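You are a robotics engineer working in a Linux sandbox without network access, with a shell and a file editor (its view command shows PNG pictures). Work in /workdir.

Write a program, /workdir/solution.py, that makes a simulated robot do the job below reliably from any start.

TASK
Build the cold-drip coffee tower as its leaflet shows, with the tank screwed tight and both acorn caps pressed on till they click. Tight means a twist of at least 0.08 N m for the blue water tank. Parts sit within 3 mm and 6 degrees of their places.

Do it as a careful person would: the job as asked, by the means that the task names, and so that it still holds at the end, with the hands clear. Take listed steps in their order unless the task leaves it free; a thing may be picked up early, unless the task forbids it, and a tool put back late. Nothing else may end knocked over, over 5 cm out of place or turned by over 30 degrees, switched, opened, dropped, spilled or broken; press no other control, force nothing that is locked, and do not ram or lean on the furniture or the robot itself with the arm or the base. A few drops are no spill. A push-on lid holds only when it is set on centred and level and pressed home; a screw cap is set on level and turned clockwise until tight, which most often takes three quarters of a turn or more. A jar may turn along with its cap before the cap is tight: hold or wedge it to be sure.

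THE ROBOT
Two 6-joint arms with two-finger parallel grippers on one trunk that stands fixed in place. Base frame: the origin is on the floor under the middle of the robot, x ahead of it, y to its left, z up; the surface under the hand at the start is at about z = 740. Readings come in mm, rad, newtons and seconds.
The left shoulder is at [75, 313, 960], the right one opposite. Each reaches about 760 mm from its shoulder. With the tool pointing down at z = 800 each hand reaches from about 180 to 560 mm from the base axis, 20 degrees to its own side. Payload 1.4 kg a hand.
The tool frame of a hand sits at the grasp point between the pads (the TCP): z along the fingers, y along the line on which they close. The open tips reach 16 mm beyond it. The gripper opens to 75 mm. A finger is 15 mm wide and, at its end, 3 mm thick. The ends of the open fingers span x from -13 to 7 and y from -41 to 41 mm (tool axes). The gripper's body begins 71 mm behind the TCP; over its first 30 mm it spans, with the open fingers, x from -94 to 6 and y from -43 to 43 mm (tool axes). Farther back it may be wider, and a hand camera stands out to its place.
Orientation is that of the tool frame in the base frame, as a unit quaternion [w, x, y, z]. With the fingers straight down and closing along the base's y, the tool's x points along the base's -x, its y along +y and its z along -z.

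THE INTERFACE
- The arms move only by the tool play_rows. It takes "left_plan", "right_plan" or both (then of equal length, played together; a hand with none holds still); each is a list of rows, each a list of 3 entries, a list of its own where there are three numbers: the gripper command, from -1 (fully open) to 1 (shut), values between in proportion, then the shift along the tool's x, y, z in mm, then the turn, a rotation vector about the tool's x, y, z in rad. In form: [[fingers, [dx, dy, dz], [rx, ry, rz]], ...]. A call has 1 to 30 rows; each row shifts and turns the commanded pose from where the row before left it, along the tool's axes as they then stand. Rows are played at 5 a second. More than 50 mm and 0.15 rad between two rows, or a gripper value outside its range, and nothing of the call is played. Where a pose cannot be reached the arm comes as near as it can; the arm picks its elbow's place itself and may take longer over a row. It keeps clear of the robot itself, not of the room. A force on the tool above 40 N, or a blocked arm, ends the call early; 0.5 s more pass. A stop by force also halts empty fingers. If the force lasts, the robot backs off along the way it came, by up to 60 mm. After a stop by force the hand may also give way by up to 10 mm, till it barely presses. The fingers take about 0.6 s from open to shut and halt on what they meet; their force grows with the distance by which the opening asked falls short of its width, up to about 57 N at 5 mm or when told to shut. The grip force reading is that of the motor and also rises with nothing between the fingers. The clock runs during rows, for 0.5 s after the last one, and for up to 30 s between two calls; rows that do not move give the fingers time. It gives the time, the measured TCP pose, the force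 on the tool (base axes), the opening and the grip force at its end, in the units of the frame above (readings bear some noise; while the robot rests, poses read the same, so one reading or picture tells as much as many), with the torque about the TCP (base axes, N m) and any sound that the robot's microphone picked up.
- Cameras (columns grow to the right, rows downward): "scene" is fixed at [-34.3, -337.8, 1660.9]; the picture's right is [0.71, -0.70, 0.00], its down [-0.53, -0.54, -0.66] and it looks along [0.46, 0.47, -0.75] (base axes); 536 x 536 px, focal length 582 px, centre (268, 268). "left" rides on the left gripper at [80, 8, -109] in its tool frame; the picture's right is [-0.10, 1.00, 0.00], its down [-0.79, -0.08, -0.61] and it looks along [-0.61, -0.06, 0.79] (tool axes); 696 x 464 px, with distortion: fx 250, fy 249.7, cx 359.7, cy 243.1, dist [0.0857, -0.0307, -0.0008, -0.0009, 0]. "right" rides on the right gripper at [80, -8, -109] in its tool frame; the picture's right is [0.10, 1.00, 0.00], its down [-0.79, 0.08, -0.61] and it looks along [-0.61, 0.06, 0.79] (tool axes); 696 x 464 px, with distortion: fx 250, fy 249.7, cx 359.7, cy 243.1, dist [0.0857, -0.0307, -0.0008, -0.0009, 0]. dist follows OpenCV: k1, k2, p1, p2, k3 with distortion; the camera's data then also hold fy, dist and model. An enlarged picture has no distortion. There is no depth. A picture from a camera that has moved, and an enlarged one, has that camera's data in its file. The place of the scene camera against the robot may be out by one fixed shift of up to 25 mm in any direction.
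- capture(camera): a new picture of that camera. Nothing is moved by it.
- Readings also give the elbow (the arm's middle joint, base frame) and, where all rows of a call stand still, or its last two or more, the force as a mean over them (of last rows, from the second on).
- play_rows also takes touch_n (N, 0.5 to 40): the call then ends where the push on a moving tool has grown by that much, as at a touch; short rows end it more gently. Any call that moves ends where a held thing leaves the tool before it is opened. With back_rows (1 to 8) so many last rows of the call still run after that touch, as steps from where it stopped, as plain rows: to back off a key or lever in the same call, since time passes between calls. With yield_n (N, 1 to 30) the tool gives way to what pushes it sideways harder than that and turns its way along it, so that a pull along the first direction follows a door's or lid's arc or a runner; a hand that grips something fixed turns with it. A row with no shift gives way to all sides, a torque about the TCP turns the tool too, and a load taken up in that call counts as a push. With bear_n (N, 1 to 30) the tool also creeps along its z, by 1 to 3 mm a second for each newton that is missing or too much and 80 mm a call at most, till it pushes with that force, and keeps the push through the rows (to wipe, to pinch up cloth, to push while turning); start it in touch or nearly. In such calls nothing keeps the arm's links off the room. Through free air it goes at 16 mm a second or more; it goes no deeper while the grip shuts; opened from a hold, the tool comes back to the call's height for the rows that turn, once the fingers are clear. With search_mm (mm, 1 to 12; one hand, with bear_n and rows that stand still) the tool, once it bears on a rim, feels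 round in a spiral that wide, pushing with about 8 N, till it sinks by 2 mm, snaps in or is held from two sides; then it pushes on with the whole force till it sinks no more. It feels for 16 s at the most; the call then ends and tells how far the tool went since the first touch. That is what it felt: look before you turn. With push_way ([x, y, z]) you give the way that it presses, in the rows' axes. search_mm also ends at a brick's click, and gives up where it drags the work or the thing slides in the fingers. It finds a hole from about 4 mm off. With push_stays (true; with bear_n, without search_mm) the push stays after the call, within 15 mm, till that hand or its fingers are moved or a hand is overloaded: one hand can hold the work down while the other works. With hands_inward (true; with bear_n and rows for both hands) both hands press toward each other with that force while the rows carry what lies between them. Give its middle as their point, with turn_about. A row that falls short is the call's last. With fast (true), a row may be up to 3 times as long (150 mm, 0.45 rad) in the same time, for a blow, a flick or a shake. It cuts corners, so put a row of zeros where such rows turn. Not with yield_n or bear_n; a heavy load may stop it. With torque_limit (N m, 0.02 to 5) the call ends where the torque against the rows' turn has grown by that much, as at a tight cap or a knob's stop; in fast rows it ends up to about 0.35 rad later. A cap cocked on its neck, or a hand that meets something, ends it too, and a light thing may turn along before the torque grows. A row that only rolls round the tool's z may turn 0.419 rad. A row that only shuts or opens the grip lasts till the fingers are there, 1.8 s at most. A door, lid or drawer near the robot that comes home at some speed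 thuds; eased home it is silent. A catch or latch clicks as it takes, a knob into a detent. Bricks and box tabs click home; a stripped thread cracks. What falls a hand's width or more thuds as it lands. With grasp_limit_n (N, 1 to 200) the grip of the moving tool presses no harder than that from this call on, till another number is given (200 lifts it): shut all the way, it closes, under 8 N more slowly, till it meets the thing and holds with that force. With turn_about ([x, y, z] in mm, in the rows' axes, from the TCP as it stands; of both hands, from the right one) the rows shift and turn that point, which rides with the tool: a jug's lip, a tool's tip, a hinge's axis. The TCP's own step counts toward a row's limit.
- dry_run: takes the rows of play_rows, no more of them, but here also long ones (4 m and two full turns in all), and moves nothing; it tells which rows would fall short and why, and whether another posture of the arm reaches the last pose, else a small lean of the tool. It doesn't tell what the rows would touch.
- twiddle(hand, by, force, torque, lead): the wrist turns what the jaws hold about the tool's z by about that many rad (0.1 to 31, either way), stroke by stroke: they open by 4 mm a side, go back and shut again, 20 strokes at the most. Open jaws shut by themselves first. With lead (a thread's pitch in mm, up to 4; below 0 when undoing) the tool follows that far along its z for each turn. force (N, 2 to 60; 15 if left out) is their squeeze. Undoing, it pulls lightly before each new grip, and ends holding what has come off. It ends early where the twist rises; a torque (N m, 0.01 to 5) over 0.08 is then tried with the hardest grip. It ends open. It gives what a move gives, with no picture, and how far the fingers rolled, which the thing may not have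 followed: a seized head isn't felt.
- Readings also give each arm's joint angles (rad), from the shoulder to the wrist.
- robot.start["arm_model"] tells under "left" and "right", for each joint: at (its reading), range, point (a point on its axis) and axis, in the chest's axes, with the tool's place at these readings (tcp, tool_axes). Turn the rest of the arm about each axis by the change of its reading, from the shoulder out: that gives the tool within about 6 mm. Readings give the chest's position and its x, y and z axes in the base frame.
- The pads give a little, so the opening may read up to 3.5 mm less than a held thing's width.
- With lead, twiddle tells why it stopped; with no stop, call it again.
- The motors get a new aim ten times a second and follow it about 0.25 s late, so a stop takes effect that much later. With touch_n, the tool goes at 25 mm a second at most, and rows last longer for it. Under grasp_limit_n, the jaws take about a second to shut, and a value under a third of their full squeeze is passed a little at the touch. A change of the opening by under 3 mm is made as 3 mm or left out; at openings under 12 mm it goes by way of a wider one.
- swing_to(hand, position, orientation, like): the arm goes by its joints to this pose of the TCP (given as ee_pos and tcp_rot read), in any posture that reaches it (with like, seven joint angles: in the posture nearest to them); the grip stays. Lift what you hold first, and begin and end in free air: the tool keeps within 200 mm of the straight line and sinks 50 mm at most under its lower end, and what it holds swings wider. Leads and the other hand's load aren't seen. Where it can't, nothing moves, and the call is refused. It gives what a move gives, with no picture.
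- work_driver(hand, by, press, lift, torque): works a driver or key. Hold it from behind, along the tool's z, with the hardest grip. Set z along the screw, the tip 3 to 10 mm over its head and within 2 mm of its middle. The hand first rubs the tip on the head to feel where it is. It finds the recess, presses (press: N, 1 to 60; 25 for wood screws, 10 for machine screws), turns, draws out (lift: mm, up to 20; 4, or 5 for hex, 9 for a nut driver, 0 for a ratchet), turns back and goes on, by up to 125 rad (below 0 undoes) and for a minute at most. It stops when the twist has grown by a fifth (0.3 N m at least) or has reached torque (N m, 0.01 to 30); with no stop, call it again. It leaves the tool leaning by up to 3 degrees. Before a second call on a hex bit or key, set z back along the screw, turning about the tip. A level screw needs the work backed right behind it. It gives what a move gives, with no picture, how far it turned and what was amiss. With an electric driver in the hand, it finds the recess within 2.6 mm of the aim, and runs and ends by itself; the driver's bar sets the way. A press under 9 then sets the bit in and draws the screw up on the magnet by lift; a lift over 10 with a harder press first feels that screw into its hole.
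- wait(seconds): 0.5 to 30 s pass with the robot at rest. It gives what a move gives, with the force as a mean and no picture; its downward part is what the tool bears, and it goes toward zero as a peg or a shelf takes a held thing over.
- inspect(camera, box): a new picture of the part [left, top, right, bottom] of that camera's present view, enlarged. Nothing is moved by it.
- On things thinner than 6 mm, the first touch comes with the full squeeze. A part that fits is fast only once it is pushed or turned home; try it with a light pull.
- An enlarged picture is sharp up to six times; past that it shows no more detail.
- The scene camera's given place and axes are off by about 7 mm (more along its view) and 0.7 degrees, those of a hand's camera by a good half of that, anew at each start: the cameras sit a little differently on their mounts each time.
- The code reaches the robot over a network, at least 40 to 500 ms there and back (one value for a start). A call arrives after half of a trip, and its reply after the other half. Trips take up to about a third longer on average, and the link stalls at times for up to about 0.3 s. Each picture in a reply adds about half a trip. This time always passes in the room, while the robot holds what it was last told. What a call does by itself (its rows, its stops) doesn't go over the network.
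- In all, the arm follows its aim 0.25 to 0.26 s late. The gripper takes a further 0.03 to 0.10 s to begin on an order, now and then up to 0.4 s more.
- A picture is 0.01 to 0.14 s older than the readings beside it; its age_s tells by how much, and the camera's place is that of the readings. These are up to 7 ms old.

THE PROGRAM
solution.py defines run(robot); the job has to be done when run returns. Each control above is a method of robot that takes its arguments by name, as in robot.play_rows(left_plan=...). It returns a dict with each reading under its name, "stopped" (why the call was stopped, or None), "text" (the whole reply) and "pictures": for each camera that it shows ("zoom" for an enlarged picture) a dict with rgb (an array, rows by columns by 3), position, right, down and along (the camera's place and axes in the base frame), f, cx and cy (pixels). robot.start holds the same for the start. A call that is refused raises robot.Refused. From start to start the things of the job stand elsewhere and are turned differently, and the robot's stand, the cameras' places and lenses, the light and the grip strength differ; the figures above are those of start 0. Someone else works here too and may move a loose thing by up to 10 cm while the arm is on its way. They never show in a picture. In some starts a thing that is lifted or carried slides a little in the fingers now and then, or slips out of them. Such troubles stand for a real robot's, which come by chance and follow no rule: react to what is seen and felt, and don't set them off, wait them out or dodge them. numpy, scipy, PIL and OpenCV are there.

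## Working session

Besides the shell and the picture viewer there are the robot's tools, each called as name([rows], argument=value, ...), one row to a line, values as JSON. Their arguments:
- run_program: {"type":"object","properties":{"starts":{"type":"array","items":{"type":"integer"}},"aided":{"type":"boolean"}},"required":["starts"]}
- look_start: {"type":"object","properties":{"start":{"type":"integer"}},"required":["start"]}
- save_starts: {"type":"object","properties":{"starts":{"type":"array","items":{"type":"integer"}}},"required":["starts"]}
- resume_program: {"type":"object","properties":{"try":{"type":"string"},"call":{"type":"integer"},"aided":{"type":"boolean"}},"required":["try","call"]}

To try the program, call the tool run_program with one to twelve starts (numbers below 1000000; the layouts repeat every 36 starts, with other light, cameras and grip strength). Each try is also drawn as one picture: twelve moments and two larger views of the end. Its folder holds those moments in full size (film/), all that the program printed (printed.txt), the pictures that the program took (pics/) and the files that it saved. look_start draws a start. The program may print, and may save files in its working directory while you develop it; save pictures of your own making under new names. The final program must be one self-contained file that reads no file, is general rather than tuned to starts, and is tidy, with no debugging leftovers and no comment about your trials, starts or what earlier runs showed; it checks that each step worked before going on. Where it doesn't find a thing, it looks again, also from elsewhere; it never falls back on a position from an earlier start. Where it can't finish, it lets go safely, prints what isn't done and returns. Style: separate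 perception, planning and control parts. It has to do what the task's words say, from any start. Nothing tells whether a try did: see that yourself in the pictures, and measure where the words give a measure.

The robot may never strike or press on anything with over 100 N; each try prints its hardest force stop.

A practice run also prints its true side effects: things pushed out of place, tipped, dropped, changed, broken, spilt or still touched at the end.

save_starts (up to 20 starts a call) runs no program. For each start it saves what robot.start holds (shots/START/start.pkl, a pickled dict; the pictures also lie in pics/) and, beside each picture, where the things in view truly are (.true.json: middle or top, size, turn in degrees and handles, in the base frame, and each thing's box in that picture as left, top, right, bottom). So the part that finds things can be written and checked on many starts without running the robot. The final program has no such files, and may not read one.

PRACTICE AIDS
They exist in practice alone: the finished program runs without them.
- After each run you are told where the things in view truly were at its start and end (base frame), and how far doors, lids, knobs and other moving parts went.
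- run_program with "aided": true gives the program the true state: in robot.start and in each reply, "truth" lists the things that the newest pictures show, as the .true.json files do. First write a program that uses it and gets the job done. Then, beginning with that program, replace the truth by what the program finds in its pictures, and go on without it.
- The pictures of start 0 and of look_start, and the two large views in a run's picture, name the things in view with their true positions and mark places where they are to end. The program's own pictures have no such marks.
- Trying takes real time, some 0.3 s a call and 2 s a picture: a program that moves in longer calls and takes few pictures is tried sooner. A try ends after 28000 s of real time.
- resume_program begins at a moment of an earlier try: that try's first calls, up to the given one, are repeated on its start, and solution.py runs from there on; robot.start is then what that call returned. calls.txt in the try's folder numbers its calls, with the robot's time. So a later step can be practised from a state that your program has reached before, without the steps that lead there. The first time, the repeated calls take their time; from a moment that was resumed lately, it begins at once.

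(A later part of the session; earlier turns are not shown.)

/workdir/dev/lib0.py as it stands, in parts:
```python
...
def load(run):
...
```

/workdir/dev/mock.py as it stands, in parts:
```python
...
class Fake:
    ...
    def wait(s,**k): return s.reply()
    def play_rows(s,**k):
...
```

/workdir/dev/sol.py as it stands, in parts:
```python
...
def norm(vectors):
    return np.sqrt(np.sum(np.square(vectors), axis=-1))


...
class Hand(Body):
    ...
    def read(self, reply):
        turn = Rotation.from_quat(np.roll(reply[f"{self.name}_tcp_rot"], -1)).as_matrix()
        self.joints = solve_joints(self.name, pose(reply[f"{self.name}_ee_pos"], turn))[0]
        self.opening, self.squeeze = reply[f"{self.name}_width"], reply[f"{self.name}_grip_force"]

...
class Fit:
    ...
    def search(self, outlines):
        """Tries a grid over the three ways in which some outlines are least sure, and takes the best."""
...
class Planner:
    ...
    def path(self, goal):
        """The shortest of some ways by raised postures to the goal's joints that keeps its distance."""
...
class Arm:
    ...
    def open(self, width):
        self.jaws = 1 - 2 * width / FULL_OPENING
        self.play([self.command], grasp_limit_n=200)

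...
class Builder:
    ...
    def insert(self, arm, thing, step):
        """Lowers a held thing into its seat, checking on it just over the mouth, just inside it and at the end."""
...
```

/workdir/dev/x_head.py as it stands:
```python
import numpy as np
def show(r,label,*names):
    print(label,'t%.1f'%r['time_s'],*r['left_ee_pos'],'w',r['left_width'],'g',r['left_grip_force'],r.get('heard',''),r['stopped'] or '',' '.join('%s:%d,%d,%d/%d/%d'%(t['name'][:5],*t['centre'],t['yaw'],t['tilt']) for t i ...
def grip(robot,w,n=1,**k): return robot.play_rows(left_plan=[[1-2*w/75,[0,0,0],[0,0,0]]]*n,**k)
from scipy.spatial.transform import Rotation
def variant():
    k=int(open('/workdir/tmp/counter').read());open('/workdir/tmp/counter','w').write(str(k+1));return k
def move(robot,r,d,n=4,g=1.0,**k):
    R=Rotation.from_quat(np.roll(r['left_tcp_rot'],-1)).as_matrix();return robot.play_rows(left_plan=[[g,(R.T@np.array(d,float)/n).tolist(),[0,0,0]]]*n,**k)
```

resume_program(try="023_start17", call=808, aided=true)

```text
start 17: the program ran to its end; ended at 1286 s after 5 calls; force stops 0; side effects: none; picture: runs/025_start17/film.png
truly, at the start (base frame, mm): tower base middle [552.0, 209.0, 753.0], turned -73.0 degrees; cork pad middle [428.0, 612.0, 756.0], turned -80.0 degrees; small carafe middle [421.0, 496.0, 770.0], turned -73.0 degrees; carafe funnel middle [453.0, 409.0, 750.0], turned -67.0 degrees; two-pin post middle [671.0, 154.0, 809.0], turned -84.0 degrees; two-pin post middle [677.0, 94.0, 809.0], turned -84.0 degrees; round-hole shelf middle [602.0, 418.0, 757.0], turned -73.0 degrees; brass collar middle [428.0, 320.0, 747.0], turned -86.0 degrees; amber brew cup middle [428.0, 209.0, 770.0], turned -87.0 degrees; stemmed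 filter middle [412.0, 119.0, 765.0], turned -94.0 degrees; drip dish middle [427.0, 38.0, 747.0], turned -83.0 degrees; socket post middle [683.0, 34.0, 798.0], turned -84.0 degrees; socket post middle [690.0, -26.0, 798.0], turned -84.0 degrees; square-hole shelf middle [691.0, 445.0, 757.0], turned -73.0 degrees; drip valve middle [546.0, 40.0, 772.0], turned -109.0 degrees; tank lid middle [506.0, -183.0, 752.0], turned -53.0 degrees
truly, at the end (base frame, mm): tower base middle [552.0, 209.0, 753.0], turned -73.0 degrees; cork pad middle [552.0, 208.0, 754.0], turned -104.0 degrees; small carafe middle [551.0, 208.0, 789.0], turned -110.0 degrees; carafe funnel middle [552.0, 208.0, 821.0], turned -92.0 degrees; two-pin post middle [534.0, 270.0, 813.0], turned -73.0 degrees; two-pin post middle [571.0, 147.0, 813.0], turned -85.0 degrees; round-hole shelf middle [553.0, 208.0, 855.0], turned -73.0 degrees; brass collar middle [553.0, 208.0, 860.0], turned -98.0 degrees; amber brew cup middle [553.0, 208.0, 874.0], turned -88.0 degrees; stemmed filter middle [553.0, 209.0, 873.0], turned -59.0 degrees; drip dish middle [554.0, 208.0, 905.0], turned -59.0 degrees; socket post middle [533.0, 270.0, 912.0], turned -71.0 degrees; socket post middle [571.0, 148.0, 912.0], turned -61.0 degrees; square-hole shelf middle [552.0, 209.0, 951.0], turned -73.0 degrees; drip valve middle [552.0, 209.0, 948.0], turned -75.0 degrees; tank lid middle [506.0, -183.0, 752.0], turned -53.0 degrees
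start0 t1278.8 546.2 209.6 1019.3 w 55.2 g 15.6   squar:550,209,951/-75/0 drip :550,209,948/-77/1 tank :506,-183,752/-53/0
l5 t1280.1 545.9 209.8 1019.5 w 55.4 g 6.7   squar:550,209,951/-75/0 drip :550,209,948/-77/1 tank :506,-183,752/-53/0
l1 t1282.0 547.1 209.6 1019.1 w 55.5 g 5.5   squar:551,209,951/-74/0 drip :551,209,948/-76/1 tank :506,-183,752/-53/0
o60 t1283.3 546.4 210.0 1019.7 w 60.5 g 0.1   squar:552,209,951/-73/0 drip :552,209,948/-75/0 tank :506,-183,752/-53/0
o67 t1284.7 546.3 210.0 1019.6 w 66.5 g 0.0   squar:552,209,951/-73/0 drip :552,209,948/-75/0 tank :506,-183,752/-53/0
o75 t1285.9 547.3 209.8 1019.0 w 75.0 g 0.1   squar:552,209,951/-73/0 drip :552,209,948/-75/0 tank :506,-183,752/-53/0
```

resume_program(try="023_start17", call=808, aided=true)

```text
start 17: the program ran to its end; ended at 1282 s after 2 calls; force stops 0; side effects: tower cap0 on the floor; tower cap1 on the floor; picture: runs/026_start17/film.png
truly, at the start (base frame, mm): tower base middle [552.0, 209.0, 753.0], turned -73.0 degrees; cork pad middle [428.0, 612.0, 756.0], turned -80.0 degrees; small carafe middle [421.0, 496.0, 770.0], turned -73.0 degrees; carafe funnel middle [453.0, 409.0, 750.0], turned -67.0 degrees; two-pin post middle [671.0, 154.0, 809.0], turned -84.0 degrees; two-pin post middle [677.0, 94.0, 809.0], turned -84.0 degrees; round-hole shelf middle [602.0, 418.0, 757.0], turned -73.0 degrees; brass collar middle [428.0, 320.0, 747.0], turned -86.0 degrees; amber brew cup middle [428.0, 209.0, 770.0], turned -87.0 degrees; stemmed filter middle [412.0, 119.0, 765.0], turned -94.0 degrees; drip dish middle [427.0, 38.0, 747.0], turned -83.0 degrees; socket post middle [683.0, 34.0, 798.0], turned -84.0 degrees; socket post middle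 [690.0, -26.0, 798.0], turned -84.0 degrees; square-hole shelf middle [691.0, 445.0, 757.0], turned -73.0 degrees; drip valve middle [546.0, 40.0, 772.0], turned -109.0 degrees; tank lid middle [506.0, -183.0, 752.0], turned -53.0 degrees
truly, at the end (base frame, mm): tower base middle [551.0, 210.0, 753.0], turned -72.0 degrees; cork pad middle [551.0, 210.0, 754.0], turned -104.0 degrees; small carafe middle [551.0, 210.0, 789.0], turned -110.0 degrees; carafe funnel middle [551.0, 211.0, 821.0], turned -92.0 degrees; two-pin post middle [531.0, 271.0, 813.0], turned -62.0 degrees; two-pin post middle [571.0, 149.0, 813.0], turned -78.0 degrees; round-hole shelf middle [552.0, 210.0, 855.0], turned -72.0 degrees; brass collar middle [462.0, 136.0, 769.0], turned 20.0 degrees; amber brew cup middle [439.0, 153.0, 766.0], turned -127.0 degrees; stemmed filter middle [422.0, 164.0, 755.0], turned -85.0 degrees; drip dish middle [469.0, 242.0, 761.0], turned 71.0 degrees; socket post middle [389.0, 577.0, 749.0], turned 157.0 degrees; socket post middle [575.0, 151.0, 913.0], turned -20.0 degrees; square-hole shelf middle [633.0, 402.0, 765.0], turned -4.0 degrees; drip valve middle [616.0, 347.0, 757.0], turned 25.0 degrees; tank lid middle [506.0, -183.0, 752.0], turned -53.0 degrees
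start1 t1278.8 546.2 209.6 1019.3 w 55.2 g 15.6   squar:550,209,951/-75/0 drip :550,209,948/-77/1 tank :506,-183,752/-53/0
l200 t1280.3 545.9 209.8 1019.5 w 54.7 g 50.5   squar:550,209,951/-75/0 drip :550,209,948/-77/1 tank :506,-183,752/-53/0
o75 t1282.1 544.0 207.1 1019.5 w 74.7 g 0.1 pop, thud, thud, thud, thud  squar:628,323,835/-5/122 drip :603,323,821/-20/127 tank :506,-183,752/-53/0
```

```bash
cd /workdir && for r in 017 018 019 020 021 022 024; do echo "== $r"; head -12 runs/${r}_start13/printed.txt | cut -c1-130; done; tail -5 runs/018_start13/calls.txt | cut -c1-200
```

```text
== 017
wait t402.5 473.7 162.4 821.6 w 17.4 g 6.7   two-p:554,259,813/-82/0 two-p:479,155,813/-103/4
14 t403.6 473.7 162.4 821.6 w 17.4 g 6.9   two-p:554,259,813/-82/0 two-p:479,155,813/-103/4
17 t404.7 473.6 162.0 821.6 w 16.6 g 57.2   two-p:554,259,813/-82/0 two-p:479,155,813/-103/4
20 t406.3 482.3 164.2 834.0 w 20.4 g 0.2   two-p:561,263,813/-80/3 two-p:484,164,813/-91/0
23 t407.9 480.6 163.8 830.9 w 23.4 g 0.1   two-p:559,267,813/-71/0 two-p:484,164,813/-90/0
26 t409.1 478.5 163.8 829.3 w 26.4 g 0.1   two-p:559,267,813/-71/0 two-p:484,164,813/-90/0
29 t410.7 477.4 163.9 828.1 w 29.4 g 0.1   two-p:559,267,813/-71/0 two-p:484,164,813/-90/0
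32 t412.2 477.4 163.9 828.1 w 32.4 g 0.1   two-p:559,267,813/-71/0 two-p:484,164,813/-90/0
== 018
lifted t402.4 472.5 162.1 834.5 w 16.9 g 20.6   two-p:554,259,813/-82/0 two-p:478,155,826/-103/3
open t403.6 471.0 162.4 834.7 w 31.9 g 0.1   two-p:554,259,813/-71/1 two-p:481,149,819/-119/10
again t407.2 470.9 163.8 834.3 w 31.9 g 0.0   two-p:554,258,813/-69/0 two-p:479,156,813/-114/2
again t410.6 471.2 163.1 834.8 w 31.8 g 0.0   two-p:554,258,813/-69/0 two-p:479,154,813/-114/0
again t414.0 471.1 162.3 835.4 w 31.8 g 0.1   two-p:554,258,813/-69/0 two-p:480,154,813/-114/0
again t417.2 473.7 162.5 837.4 w 31.8 g 0.0   two-p:554,258,813/-69/0 two-p:480,154,813/-115/0
== 019
back t402.4 472.7 164.1 822.8 w 16.9 g 20.6   two-p:554,259,813/-82/0 two-p:478,155,815/-103/3
open t403.6 469.3 164.6 820.3 w 31.9 g 0.1   two-p:558,258,813/-72/1 two-p:478,157,813/-95/0
again t406.8 469.2 166.5 820.2 w 31.9 g 0.1   two-p:557,258,813/-72/0 two-p:477,157,813/-96/0
again t410.0 468.6 166.2 820.6 w 31.9 g 0.1   two-p:557,258,813/-72/0 two-p:477,157,813/-97/0
again t413.4 468.9 166.5 820.3 w 31.9 g 0.1   two-p:557,258,813/-72/0 two-p:477,157,813/-97/0
again t416.6 468.9 166.4 820.3 w 31.9 g 0.1   two-p:557,258,813/-72/0 two-p:477,157,813/-97/0
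== 020
open t401.9 473.7 162.0 821.6 w 32.4 g 0.0   two-p:554,259,813/-60/1 two-p:530,114,814/-93/63
again t405.5 473.8 162.8 821.5 w 31.9 g 0.1   two-p:554,258,813/-60/0 two-p:567,84,749/-128/90
again t409.1 473.8 162.8 821.5 w 31.9 g 0.0   two-p:554,258,813/-60/0 two-p:567,84,749/-128/90
again t412.7 473.7 162.6 821.4 w 31.9 g 0.1   two-p:554,258,813/-60/0 two-p:567,84,749/-128/90
again t416.3 473.7 162.5 821.4 w 31.9 g 0.0   two-p:554,258,813/-60/0 two-p:567,84,749/-128/90
== 021
moved t406.4 533.7 91.9 823.9 w 16.9 g 20.2   tower:515,208,753/-127/0 two-p:554,259,813/-82/0 two-p:539,84,817/-103/3
open t407.8 533.7 92.0 824.1 w 31.9 g 0.0   tower:515,208,753/-127/0 two-p:554,259,813/-82/0 two-p:537,86,801/-103/0
w t409.1 533.7 92.0 824.1 w 31.9 g 0.0   two-p:554,259,813/-82/0 two-p:536,86,801/-103/0
w t412.1 533.7 92.0 824.1 w 31.9 g 0.2   two-p:554,259,813/-82/0 two-p:536,86,801/-103/0
== 022

0 7: z0 t1>0 y0,0 | z2 t2>0 y-96,-20 | z0 t1>0 y0,0 | z0 t0>0 y0,0 | z0 t2>0 y0,0 | z0 t0>0 y0,0 | z0 t1>0 y0,0 | z0 t2>0 y0,-35 |
12 0: z6 t0>0 y0,0 | z4 t1>0 y0,0 | z6 t1>0 y0,9 | z4 t1>0 y0,0 | z5 t1>0 y0,0 | z4 t1>0 y0,0 | z6 t1>0 y0,0 | z5 t1>0 y0,1 | 
12 6: z2 t2>1 y0,72 | z7 t2>0 y0,-2 | z3 t1>0 y0,1 | z7 t0>104 y0,-33 |
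== 024
20 t406.3 482.3 164.2 834.0 w 20.4 g 0.2   two-p:561,263,813/-80/3 two-p:484,164,813/-91/0
wait t408.2 482.0 164.3 833.7 w 20.4 g 0.0   two-p:559,267,813/-71/0 two-p:484,163,813/-90/0
wait t410.1 482.0 164.3 833.7 w 20.4 g 0.1   two-p:559,267,813/-71/0 two-p:484,163,813/-90/0
wait t411.9 482.0 164.3 833.7 w 20.4 g 0.0   two-p:559,267,813/-71/0 two-p:484,163,813/-90/0
push t413.4 478.5 165.8 827.3 w 20.4 g 0.1   two-p:559,267,813/-71/0 two-p:481,162,813/-91/3
push t414.7 479.4 165.3 825.9 w 20.4 g 0.1   two-p:559,267,813/-71/0 two-p:482,162,813/-91/3
push t416.0 481.5 167.3 825.6 w 20.4 g 0.1   two-p:559,267,813/-71/0 two-p:483,163,813/-91/0
open t417.2 480.8 167.4 825.1 w 32.4 g 0.1   two-p:559,267,813/-71/0 two-p:484,163,813/-91/0
277 410.6 s play_rows
278 412.6 s play_rows
279 414.0 s play_rows
280 415.9 s play_rows
281 417.2 s play_rows
```

```bash
cd /workdir && ls runs/020_start13 | head; for r in 017 020 022; do echo "== $r"; [ -f runs/${r}_start13/solution.py ] && sed -n '/^def run/,$p' runs/${r}_start13/solution.py | cut -c1-220 | head -22; done; python3 - <<'EOF'
import sys; sys.path.insert(0,'/workdir/dev')
import lib0
L=lib0.load('/workdir/runs/016_start13')
for n in range(269,274): print(n,L[n]['name'],{k:v for k,v in L[n]['kw'].items() if 'plan' not in k},[r[0] for r in L[n]['kw'].get('left_plan',[])][:3],L[n]['r'].get('left_grip_force'))
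EOF
```

```text
calls.txt
film
film.png
printed.txt
solution.py
== 017
def run(robot):
    show(robot.wait(seconds=1),'wait','two-pin')
    for w in (14,17,20,23,26,29,32): show(grip(robot,w),w,'two-pin')
== 020
def run(robot):
    k=variant();r=robot.start
    if k==0:
        r=move(robot,r,(0,0,16),grasp_limit_n=20);show(r,'lifted','two-pin');show(grip(robot,32),'open','two-pin')
    if k==1:
        r=move(robot,r,(-5,5,0),grasp_limit_n=20);show(r,'back','two-pin');show(grip(robot,32),'open','two-pin')
    if k==2:
        show(grip(robot,32,grasp_limit_n=200),'open','two-pin')
    for i in range(4):
        grip(robot,0,2,grasp_limit_n=30);show(grip(robot,32),'again','two-pin')
== 022
def run(robot):
    r=robot.start
    r=move(robot,r,(-5,5,0),grasp_limit_n=20);r=grip(robot,32);r=move(robot,r,(3,-3,3),g=0.15);out=[]
    for lift,size in ((0,7),(12,0),(12,6),(-6,7)):
        out.append('\n%d %d:'%(lift,size))
        for a in (-40,140,50,-130,-10,-70,-40,170):
            d=np.array([size*np.cos(np.radians(a)),size*np.sin(np.radians(a)),lift])
            grip(robot,0,2,grasp_limit_n=30);r=move(robot,r,d,2);A=posts(r);grip(robot,32);r=move(robot,r,-d,2,g=0.15);B=posts(r)
            out.append('z%d t%d>%d y%d,%d |'%(A[1]['centre'][2]-813,A[1]['tilt'],B[1]['tilt'],B[0]['yaw']-A[0]['yaw'],B[1]['yaw']-A[1]['yaw']))
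            if B[1]['tilt']>20: return print(*out)
    print(*out)
269 inspect {'camera': 'left', 'box': [131, 47, 575, 343]} [] None
270 inspect {'camera': 'right', 'box': [219, 177, 459, 337]} [] None
271 play_rows {'grasp_limit_n': 3} [1.0, 1.0] 6.8
272 play_rows {} [0.1466666666666666] 0.0
273 play_rows {} [0.1466666666666666, 0.1466666666666666, 0.1466666666666666] 0.1
```

```bash
cd /workdir && echo 0 > tmp/counter && cat dev/x_head.py > solution.py && cat >> solution.py <<'EOF'
def jolt(a,b):
    A,B=a['truth'],b['truth']
    return max(abs((p['yaw']-q['yaw']+180)%360-180) for p,q in zip(A,B)), max(np.linalg.norm(np.subtract(p['centre'],q['centre'])) for p,q in zip(A,B))
def shelf(r): return next(t for t in r['truth'] if 'square' in t['name'])
def run(robot):
    k=variant(); r=robot.start; out=[]; rng=np.random.default_rng(1); d=np.zeros(3)
    def release():
        if k==0: return grip(robot,75)
        if k==1: robot.wait(seconds=8); return grip(robot,75,grasp_limit_n=200)
        if k==2: grip(robot,0,2,grasp_limit_n=1); return grip(robot,75)
        if k==3: grip(robot,0,2,grasp_limit_n=1); grip(robot,60); return grip(robot,75)
    for i in range(30):
        s=shelf(r); b=release(); j=jolt(r,b); out.append('%d,%d,%d:%d/%d%s'%(s['centre'][0]-552,s['centre'][1]-209,s['yaw']+73,*j,b.get('heard','')))
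        if j[1]>12 or b.get('heard'): break
        b=move(robot,b,-d,1,g=-1.0)
        r=grip(robot,0,2,grasp_limit_n=12); j=jolt(b,r)
        if j[0]>3 or r['stopped']: out.append('SHUT %d/%d %s'%(*j,r['stopped']))
        a=rng.uniform(0,6.28); d=np.array([6*np.cos(a),6*np.sin(a),rng.uniform(-5,5)]); r=move(robot,r,d,1)
    print(k,*out)
EOF
```

```text
(no output)
```

resume_program(try="023_start17", call=808, aided=true)

```text
start 17: the program ran to its end; ended at 1280 s after 1 calls; force stops 0; side effects: none; picture: runs/027_start17/film.png
truly, at the start (base frame, mm): tower base middle [552.0, 209.0, 753.0], turned -73.0 degrees; cork pad middle [428.0, 612.0, 756.0], turned -80.0 degrees; small carafe middle [421.0, 496.0, 770.0], turned -73.0 degrees; carafe funnel middle [453.0, 409.0, 750.0], turned -67.0 degrees; two-pin post middle [671.0, 154.0, 809.0], turned -84.0 degrees; two-pin post middle [677.0, 94.0, 809.0], turned -84.0 degrees; round-hole shelf middle [602.0, 418.0, 757.0], turned -73.0 degrees; brass collar middle [428.0, 320.0, 747.0], turned -86.0 degrees; amber brew cup middle [428.0, 209.0, 770.0], turned -87.0 degrees; stemmed filter middle [412.0, 119.0, 765.0], turned -94.0 degrees; drip dish middle [427.0, 38.0, 747.0], turned -83.0 degrees; socket post middle [683.0, 34.0, 798.0], turned -84.0 degrees; socket post middle [690.0, -26.0, 798.0], turned -84.0 degrees; square-hole shelf middle [691.0, 445.0, 757.0], turned -73.0 degrees; drip valve middle [546.0, 40.0, 772.0], turned -109.0 degrees; tank lid middle [506.0, -183.0, 752.0], turned -53.0 degrees
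truly, at the end (base frame, mm): tower base middle [552.0, 209.0, 753.0], turned -73.0 degrees; cork pad middle [552.0, 208.0, 754.0], turned -104.0 degrees; small carafe middle [551.0, 208.0, 789.0], turned -110.0 degrees; carafe funnel middle [552.0, 208.0, 821.0], turned -92.0 degrees; two-pin post middle [533.0, 270.0, 813.0], turned -74.0 degrees; two-pin post middle [573.0, 148.0, 813.0], turned -82.0 degrees; round-hole shelf middle [554.0, 209.0, 855.0], turned -71.0 degrees; brass collar middle [554.0, 209.0, 861.0], turned -104.0 degrees; amber brew cup middle [555.0, 209.0, 874.0], turned -84.0 degrees; drip dish middle [558.0, 209.0, 906.0], turned -47.0 degrees; socket post middle [516.0, 109.0, 783.0], turned -122.0 degrees; socket post middle [579.0, 151.0, 913.0], turned -55.0 degrees; square-hole shelf middle [454.0, 74.0, 807.0], turned -142.0 degrees; drip valve middle [455.0, 74.0, 808.0], turned -140.0 degrees; tank lid middle [506.0, -183.0, 752.0], turned -53.0 degrees; acorn cap middle [476.0, 95.0, 749.0], turned 179.0 degrees
0 -2,0,-2:147/283thud, thud, thud, thud
```

```bash
cd /workdir && echo 2 > tmp/counter
```

```text
(no output)
```

resume_program(try="023_start17", call=808, aided=true)

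```text
start 17: the program ran to its end; ended at 1291 s after 7 calls; force stops 1, the hardest at 41 N; side effects: tower tank is still touched; tower upper1 does not stay where it was left; tower tank does not stay where it was left; tower cap0 does not stay where it was left; tower upper0 does not stay where it was left; tower top does not stay where it was left; picture: runs/028_start17/film.png
truly, at the start (base frame, mm): tower base middle [552.0, 209.0, 753.0], turned -73.0 degrees; cork pad middle [428.0, 612.0, 756.0], turned -80.0 degrees; small carafe middle [421.0, 496.0, 770.0], turned -73.0 degrees; carafe funnel middle [453.0, 409.0, 750.0], turned -67.0 degrees; two-pin post middle [671.0, 154.0, 809.0], turned -84.0 degrees; two-pin post middle [677.0, 94.0, 809.0], turned -84.0 degrees; round-hole shelf middle [602.0, 418.0, 757.0], turned -73.0 degrees; brass collar middle [428.0, 320.0, 747.0], turned -86.0 degrees; amber brew cup middle [428.0, 209.0, 770.0], turned -87.0 degrees; stemmed filter middle [412.0, 119.0, 765.0], turned -94.0 degrees; drip dish middle [427.0, 38.0, 747.0], turned -83.0 degrees; socket post middle [683.0, 34.0, 798.0], turned -84.0 degrees; socket post middle [690.0, -26.0, 798.0], turned -84.0 degrees; square-hole shelf middle [691.0, 445.0, 757.0], turned -73.0 degrees; drip valve middle [546.0, 40.0, 772.0], turned -109.0 degrees; tank lid middle [506.0, -183.0, 752.0], turned -53.0 degrees
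truly, at the end (base frame, mm): tower base middle [551.0, 207.0, 753.0], turned -72.0 degrees; cork pad middle [552.0, 207.0, 754.0], turned -103.0 degrees; small carafe middle [551.0, 206.0, 789.0], turned -109.0 degrees; carafe funnel middle [551.0, 206.0, 821.0], turned -91.0 degrees; two-pin post middle [534.0, 268.0, 813.0], turned -85.0 degrees; two-pin post middle [573.0, 146.0, 813.0], turned -89.0 degrees; round-hole shelf middle [555.0, 207.0, 855.0], turned -72.0 degrees; brass collar middle [555.0, 207.0, 861.0], turned -105.0 degrees; amber brew cup middle [556.0, 208.0, 874.0], turned -82.0 degrees; drip dish middle [343.0, -34.0, 747.0], turned 151.0 degrees; socket post middle [545.0, 269.0, 917.0], turned -71.0 degrees; socket post middle [584.0, 147.0, 915.0], turned -72.0 degrees; square-hole shelf middle [572.0, 209.0, 954.0], turned -73.0 degrees; drip valve middle [571.0, 209.0, 951.0], turned -72.0 degrees; tank lid middle [506.0, -183.0, 752.0], turned -53.0 degrees; acorn cap middle [556.0, 271.0, 969.0], turned -33.0 degrees
2 -2,0,-2:2/2 -2,0,0:140/339thud, thud
```

```bash
cd /workdir && cat >> dev/x_head.py <<'EOF'
def jolt(a,b):
    A,B=a['truth'],b['truth']
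    return max(abs((p['yaw']-q['yaw']+180)%360-180) for p,q in zip(A,B)), max(np.linalg.norm(np.subtract(p['centre'],q['centre'])) for p,q in zip(A,B))
def shelf(r): return next(t for t in r['truth'] if 'square' in t['name'])
EOF
echo 0 > tmp/counter && cat dev/x_head.py > solution.py && cat >> solution.py <<'EOF'
def run(robot):
    grip(robot,0,2,grasp_limit_n=1); r=grip(robot,75); out=[]
    for i in range(24):
        side=(1,-1)[i%2]
        for d,n in ((12*side,3),(-12*side,(1,4)[i//2%2])):
            b=robot.play_rows(left_plan=[[-1,[0,d/n,0],[0,0,0]]]*n); j=jolt(r,b); s=shelf(b); r=b
            out.append('%d,%d:%d/%d%s'%(s['centre'][0]-552,s['centre'][1]-209,*j,b.get('heard','')))
            if j[1]>12 or b.get('heard') or b['stopped']: return print(i,*out,b['stopped'])
    print(*out)
EOF
```

```text
(no output)
```

resume_program(try="023_start17", call=808, aided=true)

```text
start 17: the program ran to its end; ended at 1354 s after 50 calls; force stops 0; side effects: none; picture: runs/029_start17/film.png
truly, at the start (base frame, mm): tower base middle [552.0, 209.0, 753.0], turned -73.0 degrees; cork pad middle [428.0, 612.0, 756.0], turned -80.0 degrees; small carafe middle [421.0, 496.0, 770.0], turned -73.0 degrees; carafe funnel middle [453.0, 409.0, 750.0], turned -67.0 degrees; two-pin post middle [671.0, 154.0, 809.0], turned -84.0 degrees; two-pin post middle [677.0, 94.0, 809.0], turned -84.0 degrees; round-hole shelf middle [602.0, 418.0, 757.0], turned -73.0 degrees; brass collar middle [428.0, 320.0, 747.0], turned -86.0 degrees; amber brew cup middle [428.0, 209.0, 770.0], turned -87.0 degrees; stemmed filter middle [412.0, 119.0, 765.0], turned -94.0 degrees; drip dish middle [427.0, 38.0, 747.0], turned -83.0 degrees; socket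 post middle [683.0, 34.0, 798.0], turned -84.0 degrees; socket post middle [690.0, -26.0, 798.0], turned -84.0 degrees; square-hole shelf middle [691.0, 445.0, 757.0], turned -73.0 degrees; drip valve middle [546.0, 40.0, 772.0], turned -109.0 degrees; tank lid middle [506.0, -183.0, 752.0], turned -53.0 degrees
truly, at the end (base frame, mm): tower base middle [552.0, 209.0, 753.0], turned -73.0 degrees; cork pad middle [552.0, 208.0, 754.0], turned -104.0 degrees; small carafe middle [551.0, 208.0, 789.0], turned -110.0 degrees; carafe funnel middle [552.0, 208.0, 821.0], turned -92.0 degrees; two-pin post middle [534.0, 270.0, 813.0], turned -73.0 degrees; two-pin post middle [571.0, 147.0, 813.0], turned -85.0 degrees; round-hole shelf middle [553.0, 208.0, 855.0], turned -73.0 degrees; brass collar middle [553.0, 208.0, 860.0], turned -98.0 degrees; amber brew cup middle [553.0, 208.0, 874.0], turned -88.0 degrees; drip dish middle [554.0, 208.0, 905.0], turned -59.0 degrees; socket post middle [533.0, 270.0, 912.0], turned -70.0 degrees; socket post middle [571.0, 148.0, 912.0], turned -61.0 degrees; square-hole shelf middle [552.0, 209.0, 951.0], turned -73.0 degrees; drip valve middle [552.0, 209.0, 948.0], turned -75.0 degrees; tank lid middle [506.0, -183.0, 752.0], turned -53.0 degrees; acorn cap middle [533.0, 270.0, 966.0], turned -31.0 degrees
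0,0:0/0 0,0:0/0 -1,0:0/1 0,0:0/1 0,0:0/0 0,0:0/0 -1,0:0/1 0,0:0/1 0,0:0/0 0,0:0/0 -1,0:0/1 0,0:1/1 0,0:0/0 0,0:0/0 -1,0:1/1 0,0:0/1 0,0:0/0 0,0:0/0 -1,0:0/1 0,0:0/1 0,0:0/0 0,0:0/0 -1,0:0/1 0,0:0/1 0,0:0/0 0,0:0/0 -1,0:0/1 0,0:0/1 0,0:0/0 0,0:0/0 -1,0:0/1 0,0:0/1 0,0:0/0 0,0:0/0 0,0:0/1 0,0:0/1 0,0:0/0 0,0:0/0 -1,0:0/1 0,0:0/1 0,0:0/0 0,0:0/0 -1,0:0/1 0,0:0/1 0,0:0/0 0,0:0/0 -1,0:0/1 0,0:0/1
```

```bash
cd /workdir && echo 0 > tmp/counter && cat dev/x_head.py > solution.py && cat >> solution.py <<'EOF'
class Boom(Exception): pass
def run(robot):
    k=variant(); S=[robot.start]; out=[]; rng=np.random.default_rng(1+k); d=np.zeros(3)
    def do(label,b):
        a=S[-1]; j=jolt(a,b); S.append(b)
        if j[0]>5 or j[1]>6: out.append('%s:%d/%d'%(label,*j))
        if j[1]>14 or b.get('heard') or b['stopped']:
            print(k,*out); show(a,'before','square'); show(b,label,'square'); print(a['left_wrist_force'],a['left_moment']); raise Boom
        return b
    try:
        for i in range(30):
            s=shelf(S[-1]); out.append('| %d,%d,%d'%(s['centre'][0]-552,s['centre'][1]-209,s['yaw']+73))
            do('l1',grip(robot,0,2,grasp_limit_n=1)); do('o60',grip(robot,60)); b=do('o75',grip(robot,75))
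            do('back',move(robot,b,-d,1,g=-1.0)); r=do('shut',grip(robot,0,2,grasp_limit_n=12))
            a=rng.uniform(0,6.28); d=np.array([6*np.cos(a),6*np.sin(a),rng.uniform(-5,5)]); do('move',move(robot,r,d,1))
        print(k,*out)
    except Boom: pass
EOF
```

```text
(no output)
```

resume_program(try="023_start17", call=808, aided=true)

```text
start 17: the program ran to its end; ended at 1344 s after 38 calls; force stops 0; side effects: tower cap1 on the floor; picture: runs/030_start17/film.png
truly, at the start (base frame, mm): tower base middle [552.0, 209.0, 753.0], turned -73.0 degrees; cork pad middle [428.0, 612.0, 756.0], turned -80.0 degrees; small carafe middle [421.0, 496.0, 770.0], turned -73.0 degrees; carafe funnel middle [453.0, 409.0, 750.0], turned -67.0 degrees; two-pin post middle [671.0, 154.0, 809.0], turned -84.0 degrees; two-pin post middle [677.0, 94.0, 809.0], turned -84.0 degrees; round-hole shelf middle [602.0, 418.0, 757.0], turned -73.0 degrees; brass collar middle [428.0, 320.0, 747.0], turned -86.0 degrees; amber brew cup middle [428.0, 209.0, 770.0], turned -87.0 degrees; stemmed filter middle [412.0, 119.0, 765.0], turned -94.0 degrees; drip dish middle [427.0, 38.0, 747.0], turned -83.0 degrees; socket post middle [683.0, 34.0, 798.0], turned -84.0 degrees; socket post middle [690.0, -26.0, 798.0], turned -84.0 degrees; square-hole shelf middle [691.0, 445.0, 757.0], turned -73.0 degrees; drip valve middle [546.0, 40.0, 772.0], turned -109.0 degrees; tank lid middle [506.0, -183.0, 752.0], turned -53.0 degrees
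truly, at the end (base frame, mm): tower base middle [552.0, 209.0, 753.0], turned -73.0 degrees; cork pad middle [552.0, 208.0, 754.0], turned -104.0 degrees; small carafe middle [551.0, 208.0, 789.0], turned -110.0 degrees; carafe funnel middle [552.0, 208.0, 821.0], turned -92.0 degrees; two-pin post middle [541.0, 269.0, 814.0], turned -84.0 degrees; two-pin post middle [575.0, 146.0, 814.0], turned -85.0 degrees; round-hole shelf middle [562.0, 206.0, 856.0], turned -75.0 degrees; brass collar middle [561.0, 206.0, 862.0], turned -111.0 degrees; amber brew cup middle [563.0, 206.0, 875.0], turned -90.0 degrees; drip dish middle [565.0, 208.0, 906.0], turned -62.0 degrees; socket post middle [561.0, 268.0, 917.0], turned -42.0 degrees; socket post middle [591.0, 143.0, 914.0], turned -46.0 degrees; square-hole shelf middle [585.0, 205.0, 954.0], turned -77.0 degrees; drip valve middle [585.0, 205.0, 951.0], turned -77.0 degrees; tank lid middle [506.0, -183.0, 752.0], turned -53.0 degrees; acorn cap middle [426.0, 38.0, 805.0], turned -44.0 degrees
0 | -2,0,-2 | -1,0,0 | -1,0,0 | -1,0,0 | 1,-2,0 | -2,-1,0 | -1,-2,0 o60:26/107
before t1342.2 547.5 205.9 1024.2 w 55.7 g 5.0   squar:551,208,951/-73/1
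o60 t1344.0 548.5 207.6 1026.3 w 59.7 g 0.1 pop, thud  squar:570,199,953/-80/8
[-8.7, 1.2, 0.0] [0.06, -0.06, -0.05]
```

```bash
cd /workdir && cat dev/events.py | head -20; cat > dev/slides.py <<'EOF'
# in-hand slides: the largest changes that the looks found for a held thing, by start
import sys,glob,re,numpy as np
for run in sorted(glob.glob('/workdir/runs/%s*'%sys.argv[1])):
    held=False;out=[]
    for l in open(run+'/out.txt'):
        if l.startswith('STEP'): n=0;held=False
        if 'shut' in l and not held: held=True;n=0;continue
        m=re.search(r'look \d+ c(\d+) .*cpu\S+ (.{3,7}) sup (\S+) moved \[(.*?)\]',l)
        if m and held:
            n+=1;v=np.array(m[4].split(),float)
            if 2<=n<=3 and (np.linalg.norm(v[:3])>4 or np.linalg.norm(v[3:5])>2.5): out.append('%s#%d:%.0fmm/%.0f'%(m[2][:5],n,np.linalg.norm(v[:3]),np.linalg.norm(v[3:5])))
    print(run[-11:],*out)
EOF
python3 dev/slides.py 023 | cut -c1-250; python3 dev/jolts.py 023 016 | cut -c1-150 | head -70
```

```text
# things that moved while no hand was shut on them
import sys,glob; sys.path.insert(0,'/workdir/dev')
import lib0,numpy as np
for run in sorted(glob.glob('/workdir/runs/%s*'%sys.argv[1])):
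    L=lib0.load(run);last={};print(run.split('/')[-1])
    for n,e in enumerate(L):
        r=e['r']
        if 'left_ee_pos' in r: S=r
        T=r.get('truth') or []
        for t in T:
            if 'post' in t['name'] or 'cap' in t['name']: continue
            c=np.array(t['centre']);d=min(np.linalg.norm(c-S[h+'_ee_pos']) for h in ('left','right'))
            if t['name'] in last:
                m,c0,d0=last[t['name']]
                if np.linalg.norm(c-c0)>8 and d>60: print('  ',t['name'],'calls',m,n,c0,c,'tilt',t['tilt'],'hand dist %.0f > %.0f'%(d0,d),'t',S['time_s'],(e['tag'] or {}).get('where',[])[-6:-2])
            last[t['name']]=(n,c,d)
/023_start0
023_start11
023_start13
023_start14 caraf#3:2mm/3
023_start17
023_start18 socke#2:4mm/1
/023_start3
/023_start4
/023_start6
/023_start7
016_start0
  798 let_go/open hand 1 two-pin p[-5 -2  0] y4 t2>4 two-pin p[-6 -2  0] y-2 t2>4
016_start11
  211 let_go/open hand 0 two-pin p[-2  0  0] y34 t3>1
  258 let_go/open hand 0 two-pin p[-4  1  0] y4 t4>0
  592 let_go/open hand 5 
016_start13
  272 let_go/open hand 0 two-pin p[0 0 0] y22 t0>1 two-pin p[ 51 -41   1] y10 t4>63
016_start14
  67 pick/shut hand 4 cork pad[-1  4  1] y2 t0>0
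  91 let_go/open hand 6 
  183 pick/shut hand 3 two-pin p[4 2 0] y-4 t0>2
  225 let_go/open hand 3 two-pin p[-2  2  0] y11 t2>1
  282 let_go/open hand 8 tower bas[ 5 -1  0] y1 t0>0 cork pad[ 5 -1  0] y1 t0>0
016_start17
  243 let_go/open hand 4 two-pin p[0 2 1] y14 t2>4
  614 let_go/open hand 5 
  952 press_dome/shut hand 7 
  1059 let_go/open hand 0 socket po[-4  1 -1] y-1 t2>0 drip valv[-5  0  0] y0 t1>0
  1081 pick/shut hand 5 
016_start18
  91 let_go/open hand 6 
  264 let_go/open hand 6 
016_start3
  437 let_go/open hand 7 stemmed f[-4  2  0] y0 t3>0
  863 let_go/open hand 2 drip dish[-4  2 -1] y0 t2>0 socket po[-4  1 -1] y0 t2>0
016_start4
  126 let_go/open hand 5 
  224 let_go/open hand 6 
  892 press_dome/shut hand 5 
016_start6
  262 let_go/open hand 1 two-pin p[-5  4  4] y-11 t0>8
023_start0
  264 let_go/open hand 5 
  942 screw_tight/open hand 2 two-pin p[-4 -2  0] y4 t5>0 socket po[-9 -4 -1] y7 t1>0
  952 screw_tight/open hand 0 two-pin p[-7 -2 -1] y1 t8>0 two-pin p[ 6  3 -1] y5 t7>0
  962 screw_tight/open hand 0 two-pin p[-8 -2 -1] y3 t8>0 two-pin p[ 6  3 -1] y5 t7>0
  973 screw_tight/open hand 0 two-pin p[-8 -3 -1] y4 t8>0 two-pin p[ 6  3 -1] y6 t7>0
  984 screw_tight/open hand 1 two-pin p[-6 -2 -1] y3 t7>0 two-pin p[ 4  3 -1] y3 t6>0
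023_start11
  373 let_go/open hand 0 brass col[-1  1  0] y-8 t0>0 amber bre[-2  0  0] y-17 t0>0
  996 screw_tight/open hand 1 socket po[ 5  1 -1] y1 t3>0
  1009 screw_tight/open hand 0 two-pin p[4 1 0] y5 t5>0 round-hol[ 1  1 -1] y7 t2>0
  1019 screw_tight/open hand 0 two-pin p[-7  0 -1] y6 t7>0 two-pin p[ 7  1 -1] y6 t7>0
  1029 screw_tight/open hand 1 two-pin p[-6  0 -1] y3 t7>0 two-pin p[ 5  1 -1] y3 t6>0
  1039 screw_tight/open hand 0 two-pin p[-7 -1 -1] y5 t7>0 two-pin p[ 6  1 -1] y6 t7>0
023_start13
  499 pick/shut hand 2 socket po[1 2 2] y-1 t0>0
  902 screw_tight/open hand 1 two-pin p[ 0 -1  0] y7 t1>2 two-pin p[ 1 -1  0] y-12 t1>2
023_start14
  224 pick/shut hand 2 two-pin p[4 2 0] y-5 t0>1
  278 pick/shut hand 2 two-pin p[3 3 1] y4 t0>1
  933 screw_tight/shut hand 2 socket po[0 0 1] y14 t0>1 socket po[-2  1  1] y-7 t0>1
  935 get_clear/open hand 1 small car[ 3 -1  1] y-1 t0>4 carafe fu[ 5 -2  1] y-1 t0>4
023_start17
  809 screw_tight/open hand 2 two-pin p[3 1 0] y3 t0>4 round-hol[2 1 0] y3 t0>4
023_start18
  266 let_go/open hand 6 
  930 screw_tight/shut hand 5 
  990 screw_tight/shut hand 5 
  1028 screw_tight/open hand 2 socket po[-8  6 -2] y9 t2>0 socket po[ 8 -3 -1] y5 t6>0
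  1039 screw_tight/open hand 2 two-pin p[-7  5 -1] y3 t9>0 two-pin p[ 6 -4 -1] y4 t8>0
  1056 screw_tight/open hand 0 two-pin p[-4  2 -1] y3 t5>0 round-hol[-1  0 -1] y7 t0>0
023_start3
  752 let_go/open hand 0 socket po[-4  1 -1] y0 t2>0 square-ho[-5  0  0] y0 t1>0
  970 screw_tight/open hand 2 two-pin p[-3  3  0] y2 t4>0 socket po[-6  6 -2] y12 t1>0
  984 screw_tight/open hand 2 two-pin p[-7  3 -1] y3 t7>0 two-pin p[ 4 -3 -1] y9 t6>0
  995 screw_tight/open hand 0 two-pin p[-9  4 -1] y5 t9>0 two-pin p[ 6 -6 -1] y11 t9>0
  1006 screw_tight/open hand 0 two-pin p[-7  4 -1] y3 t9>0 two-pin p[ 6 -5 -1] y1 t9>0
  1022 screw_tight/open hand 4 two-pin p[-7  3 -1] y2 t9>0 two-pin p[ 6 -6 -1] y4 t9>0
```

```bash
cd /workdir && python3 - <<'EOF'
import sys; sys.path.insert(0,'dev')
import lib0,numpy as np,re
for s in (7,13,14,17,0,3,4,6,11,18):
    L=lib0.load('runs/023_start%d'%s)
    sh=[(n,e) for n,e in enumerate(L) if e['tag'] and 'screw_tight' in e['tag'].get('where',[]) and e['tag']['where'][-2]=='shut' and e['name']=='play_rows']
    op=[(n,e) for n,e in enumerate(L) if e['tag'] and 'screw_tight' in e['tag'].get('where',[]) and e['tag']['where'][-2]=='open' and e['name']=='play_rows']
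    txt=open('runs/023_start%d/out.txt'%s).read().split("STEP ('tank'")[1]
    caps=[e['r']['left_grip_force'] for e in L if e['kw'].get('grasp_limit_n')==55]
    print(s,'tilt',re.findall(r'shut left \S+ tilt (\d+)',txt)[:2],'w',[e['r']['left_width'] for n,e in sh][:4],'g',[e['r']['left_grip_force'] for n,e in sh][:3],'cap g',caps[:1],'open dt',[round(e['r']['time_s']-L[n-1]['r']['time_s'],1) for n,e in op][:6],len(op))
EOF
```

```text
7 tilt ['30', '30'] w [55.1, 55.5] g [14.1, 13.9] cap g [51.3] open dt [1.2, 1.6, 1.2] 3
13 tilt ['34', '34'] w [54.8, 55.2, 55.6] g [15.7, 16.2, 15.8] cap g [57.0] open dt [1.2, 1.3, 1.3, 1.3] 4
14 tilt ['34'] w [54.9] g [4.1] cap g [58.0] open dt [1.1] 1
17 tilt ['35'] w [] g [] cap g [52.9] open dt [1.3] 1
0 tilt ['30', '30'] w [54.7, 55.3, 55.5, 54.9] g [15.1, 13.7, 8.2] cap g [57.0] open dt [1.1, 1.2, 1.2, 1.1, 1.1, 1.1] 16
3 tilt ['40', '40'] w [55.8, 55.2, 54.6, 55.2] g [9.2, 14.5, 16.5] cap g [55.6] open dt [1.2, 1.1, 1.3, 1.6, 1.7, 1.6] 16
4 tilt ['35', '34'] w [54.8, 55.1, 55.5, 55.5] g [11.9, 9.1, 9.3] cap g [59.8] open dt [1.0, 1.0, 1.0, 1.1, 1.0, 1.1] 13
6 tilt ['35', '34'] w [55.8, 55.0, 55.0, 55.5] g [8.8, 7.7, 14.5] cap g [51.6] open dt [1.1, 1.1, 1.1, 1.1, 1.2, 1.2] 17
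11 tilt ['25', '24'] w [55.6, 55.4, 55.2, 55.2] g [8.4, 9.7, 15.4] cap g [54.0] open dt [1.8, 1.3, 2.2, 1.7, 1.7, 1.7] 20
18 tilt ['35', '34'] w [54.6, 54.6, 54.6, 54.6] g [16.1, 15.0, 16.0] cap g [51.4] open dt [1.5, 1.5, 1.4, 1.6, 1.5, 1.4] 17
```

```bash
cd /workdir && cat >> dev/x_head.py <<'EOF'
class Boom(Exception): pass
class Bed:
    def __init__(s,robot): s.robot=robot; s.r=robot.start; s.out=[]
    def do(s,label,b):
        a=s.r; j=jolt(a,b); s.r=b
        if j[0]>5 or j[1]>6: s.out.append('%s:%d/%d'%(label,*j))
        if j[1]>14 or b.get('heard') or b['stopped']:
            print(*s.out); show(a,'before','square','valve'); show(b,label,'square','valve'); print(a['left_wrist_force'],a['left_moment']); raise Boom
        return b
    def note(s):
        v=next(t for t in s.r['truth'] if 'valve' in t['name']); s.out.append('|%d,%d,%d'%(v['centre'][0]-552,v['centre'][1]-209,v['centre'][2]-948))
    def grip(s,w,n=1,**k): return s.do('g%d'%w,grip(s.robot,w,n,**k))
    def move(s,d,g=1.0,n=1,**k): return s.do('move',move(s.robot,s.r,d,n,g,**k))
def run(robot):
    b=Bed(robot)
    try: trial(b,variant()); print(*b.out)
    except Boom: pass
EOF
echo 0 > tmp/counter && cat dev/x_head.py > solution.py && cat >> solution.py <<'EOF'
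def trial(b,k):
    rng=np.random.default_rng(k); b.grip(0,2,grasp_limit_n=1); b.grip(75)
    for side,dz,n in ((0,0,10),(0,-8,12),(6,-8,24),(0,9,12),(6,9,24)):
        b.out.append('\n%d %d:'%(side,dz))
        for i in range(n):
            a=rng.uniform(0,6.28); d=np.array([side*np.cos(a),side*np.sin(a),dz])
            b.grip(0,2,grasp_limit_n=12)
            if d.any(): b.move(d)
            b.note(); b.grip(75)
            if d.any(): b.move(-d,-1.0)
EOF
```

```text
(no output)
```

resume_program(try="023_start17", call=808, aided=true)

```text
start 17: the program ran to its end; ended at 1336 s after 29 calls; force stops 0; side effects: none; picture: runs/031_start17/film.png
truly, at the start (base frame, mm): tower base middle [552.0, 209.0, 753.0], turned -73.0 degrees; cork pad middle [428.0, 612.0, 756.0], turned -80.0 degrees; small carafe middle [421.0, 496.0, 770.0], turned -73.0 degrees; carafe funnel middle [453.0, 409.0, 750.0], turned -67.0 degrees; two-pin post middle [671.0, 154.0, 809.0], turned -84.0 degrees; two-pin post middle [677.0, 94.0, 809.0], turned -84.0 degrees; round-hole shelf middle [602.0, 418.0, 757.0], turned -73.0 degrees; brass collar middle [428.0, 320.0, 747.0], turned -86.0 degrees; amber brew cup middle [428.0, 209.0, 770.0], turned -87.0 degrees; stemmed filter middle [412.0, 119.0, 765.0], turned -94.0 degrees; drip dish middle [427.0, 38.0, 747.0], turned -83.0 degrees; socket post middle [683.0, 34.0, 798.0], turned -84.0 degrees; socket post middle [690.0, -26.0, 798.0], turned -84.0 degrees; square-hole shelf middle [691.0, 445.0, 757.0], turned -73.0 degrees; drip valve middle [546.0, 40.0, 772.0], turned -109.0 degrees; tank lid middle [506.0, -183.0, 752.0], turned -53.0 degrees
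truly, at the end (base frame, mm): tower base middle [552.0, 209.0, 753.0], turned -73.0 degrees; cork pad middle [552.0, 208.0, 754.0], turned -104.0 degrees; small carafe middle [551.0, 208.0, 789.0], turned -109.0 degrees; carafe funnel middle [552.0, 208.0, 821.0], turned -92.0 degrees; two-pin post middle [533.0, 271.0, 813.0], turned -83.0 degrees; two-pin post middle [572.0, 149.0, 813.0], turned -86.0 degrees; round-hole shelf middle [552.0, 211.0, 856.0], turned -72.0 degrees; brass collar middle [553.0, 211.0, 861.0], turned -108.0 degrees; amber brew cup middle [554.0, 212.0, 875.0], turned -83.0 degrees; drip dish middle [552.0, 206.0, 912.0], turned -39.0 degrees; socket post middle [572.0, 305.0, 837.0], turned -56.0 degrees; socket post middle [577.0, 155.0, 913.0], turned -86.0 degrees; square-hole shelf middle [613.0, 247.0, 861.0], turned -46.0 degrees; drip valve middle [613.0, 248.0, 859.0], turned -45.0 degrees; tank lid middle [506.0, -183.0, 752.0], turned -53.0 degrees; acorn cap middle [567.0, 287.0, 887.0], turned -18.0 degrees

0 0: |0,0,0 |0,0,0 |0,0,0 |0,0,0 |0,0,0 |0,0,0 |0,0,0 |0,0,0 |0,0,0 |0,0,0 
0 -8: |1,0,0 |2,0,0 g75:39/40
before t1333.7 548.0 209.3 1021.9 w 55.3 g 14.6   squar:554,209,951/-73/0 drip :554,209,948/-75/1
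g75 t1335.4 548.5 207.9 1023.2 w 75.0 g 0.1 thud  squar:586,214,965/-34/38 drip :587,214,964/-36/43
[3.3, 1.0, 3.6] [0.02, 0.09, 0.0]
```

```bash
cd /workdir && python3 - <<'EOF'
import sys; sys.path.insert(0,'dev')
import lib0,numpy as np,re
for s in (7,13,14,17,0,6,11):
    L=lib0.load('runs/023_start%d'%s); out=[];cur=[]
    for n,e in enumerate(L):
        if e['name']=='play_rows' and e['tag'] and 'screw_tight' in e['tag'].get('where',[]):
            w=e['tag']['where']
            if 'turn' in w or 'bear' in w or 'ease' in w: cur.append(e['r']['left_ee_pos'][2])
            if w[-2]=='open': out.append(' '.join('%.1f'%(z-cur[0]) for z in cur[1:]));cur=[]
    print(s,' | '.join(out[:5]))
EOF
```

```text
7 0.2 0.4 0.5 1.0 1.6 | -0.1 0.1 0.4 0.8 1.3 1.6 1.9 2.4 | -0.3 -0.2 0.3 0.6 0.8 1.0 1.4 2.1
13 0.1 0.5 1.7 3.0 3.8 | -1.0 -1.3 -1.0 -0.8 0.0 0.7 2.4 2.6 | -0.3 -1.0 -0.8 -0.4 0.4 1.5 2.7 3.0 | -0.8 -1.2 -1.1 -0.7 0.1 1.3 2.9 2.8
14 0.1 0.6 1.4 1.5
17 0.7 0.4 0.9
0 -0.2 -1.4 -2.2 -3.5 -2.8 | 1.1 1.1 1.7 1.2 0.5 -0.5 -2.0 -1.2 | 0.6 1.0 0.8 0.7 0.1 -0.8 -2.3 -1.4 | 1.0 1.5 1.7 1.4 0.9 -0.7 -1.8 -0.8 | 0.6 1.3 1.5 1.3 0.3 -0.1 -2.0 -1.6
6 -0.1 0.0 0.3 1.4 | -0.1 0.0 0.0 -0.5 -0.6 -0.2 0.4 | -0.2 -0.5 -0.3 -0.3 -0.4 0.0 0.2 | 0.0 -0.1 -0.1 -0.2 -0.2 -0.4 0.3 | -0.1 -0.3 -0.4 -0.3 -0.2 0.0 0.2
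11 0.1 0.4 0.9 1.3 | -0.6 -0.8 -1.0 -0.8 -0.7 -0.5 0.8 | -0.4 -0.7 -0.8 -0.8 -0.8 0.1 0.8 | -0.5 -0.8 -1.1 -0.9 -0.7 -0.4 0.6 | -0.9 -0.9 -1.2 -1.2 -0.9 -0.5 0.8
```

```bash
cd /workdir && echo 0 > tmp/counter && cat dev/x_head.py > solution.py && cat >> solution.py <<'EOF'
def yaw(b,deg):
    R=Rotation.from_quat(np.roll(b.r['left_tcp_rot'],-1)).as_matrix()
    b.do('yaw',b.robot.play_rows(left_plan=[[-1,[0,0,0],(R.T@[0,0,np.radians(deg)/2]).tolist()]]*2,turn_about=[2,0,14]))
def trial(b,k):
    rng=np.random.default_rng(k); b.grip(0,2,grasp_limit_n=1); b.grip(75)
    for turn in range(8):
        yaw(b,7); b.out.append('\n')
        for i in range(6):
            a=rng.uniform(0,6.28); d=np.array([5*np.cos(a),5*np.sin(a),-8])
            r=b.grip(0,2,grasp_limit_n=12)
            if not i: b.out.append('w%.1f'%r['left_width'])
            b.move(d); b.note(); b.grip(75); b.move(-d,-1.0)
EOF
```

```text
(no output)
```

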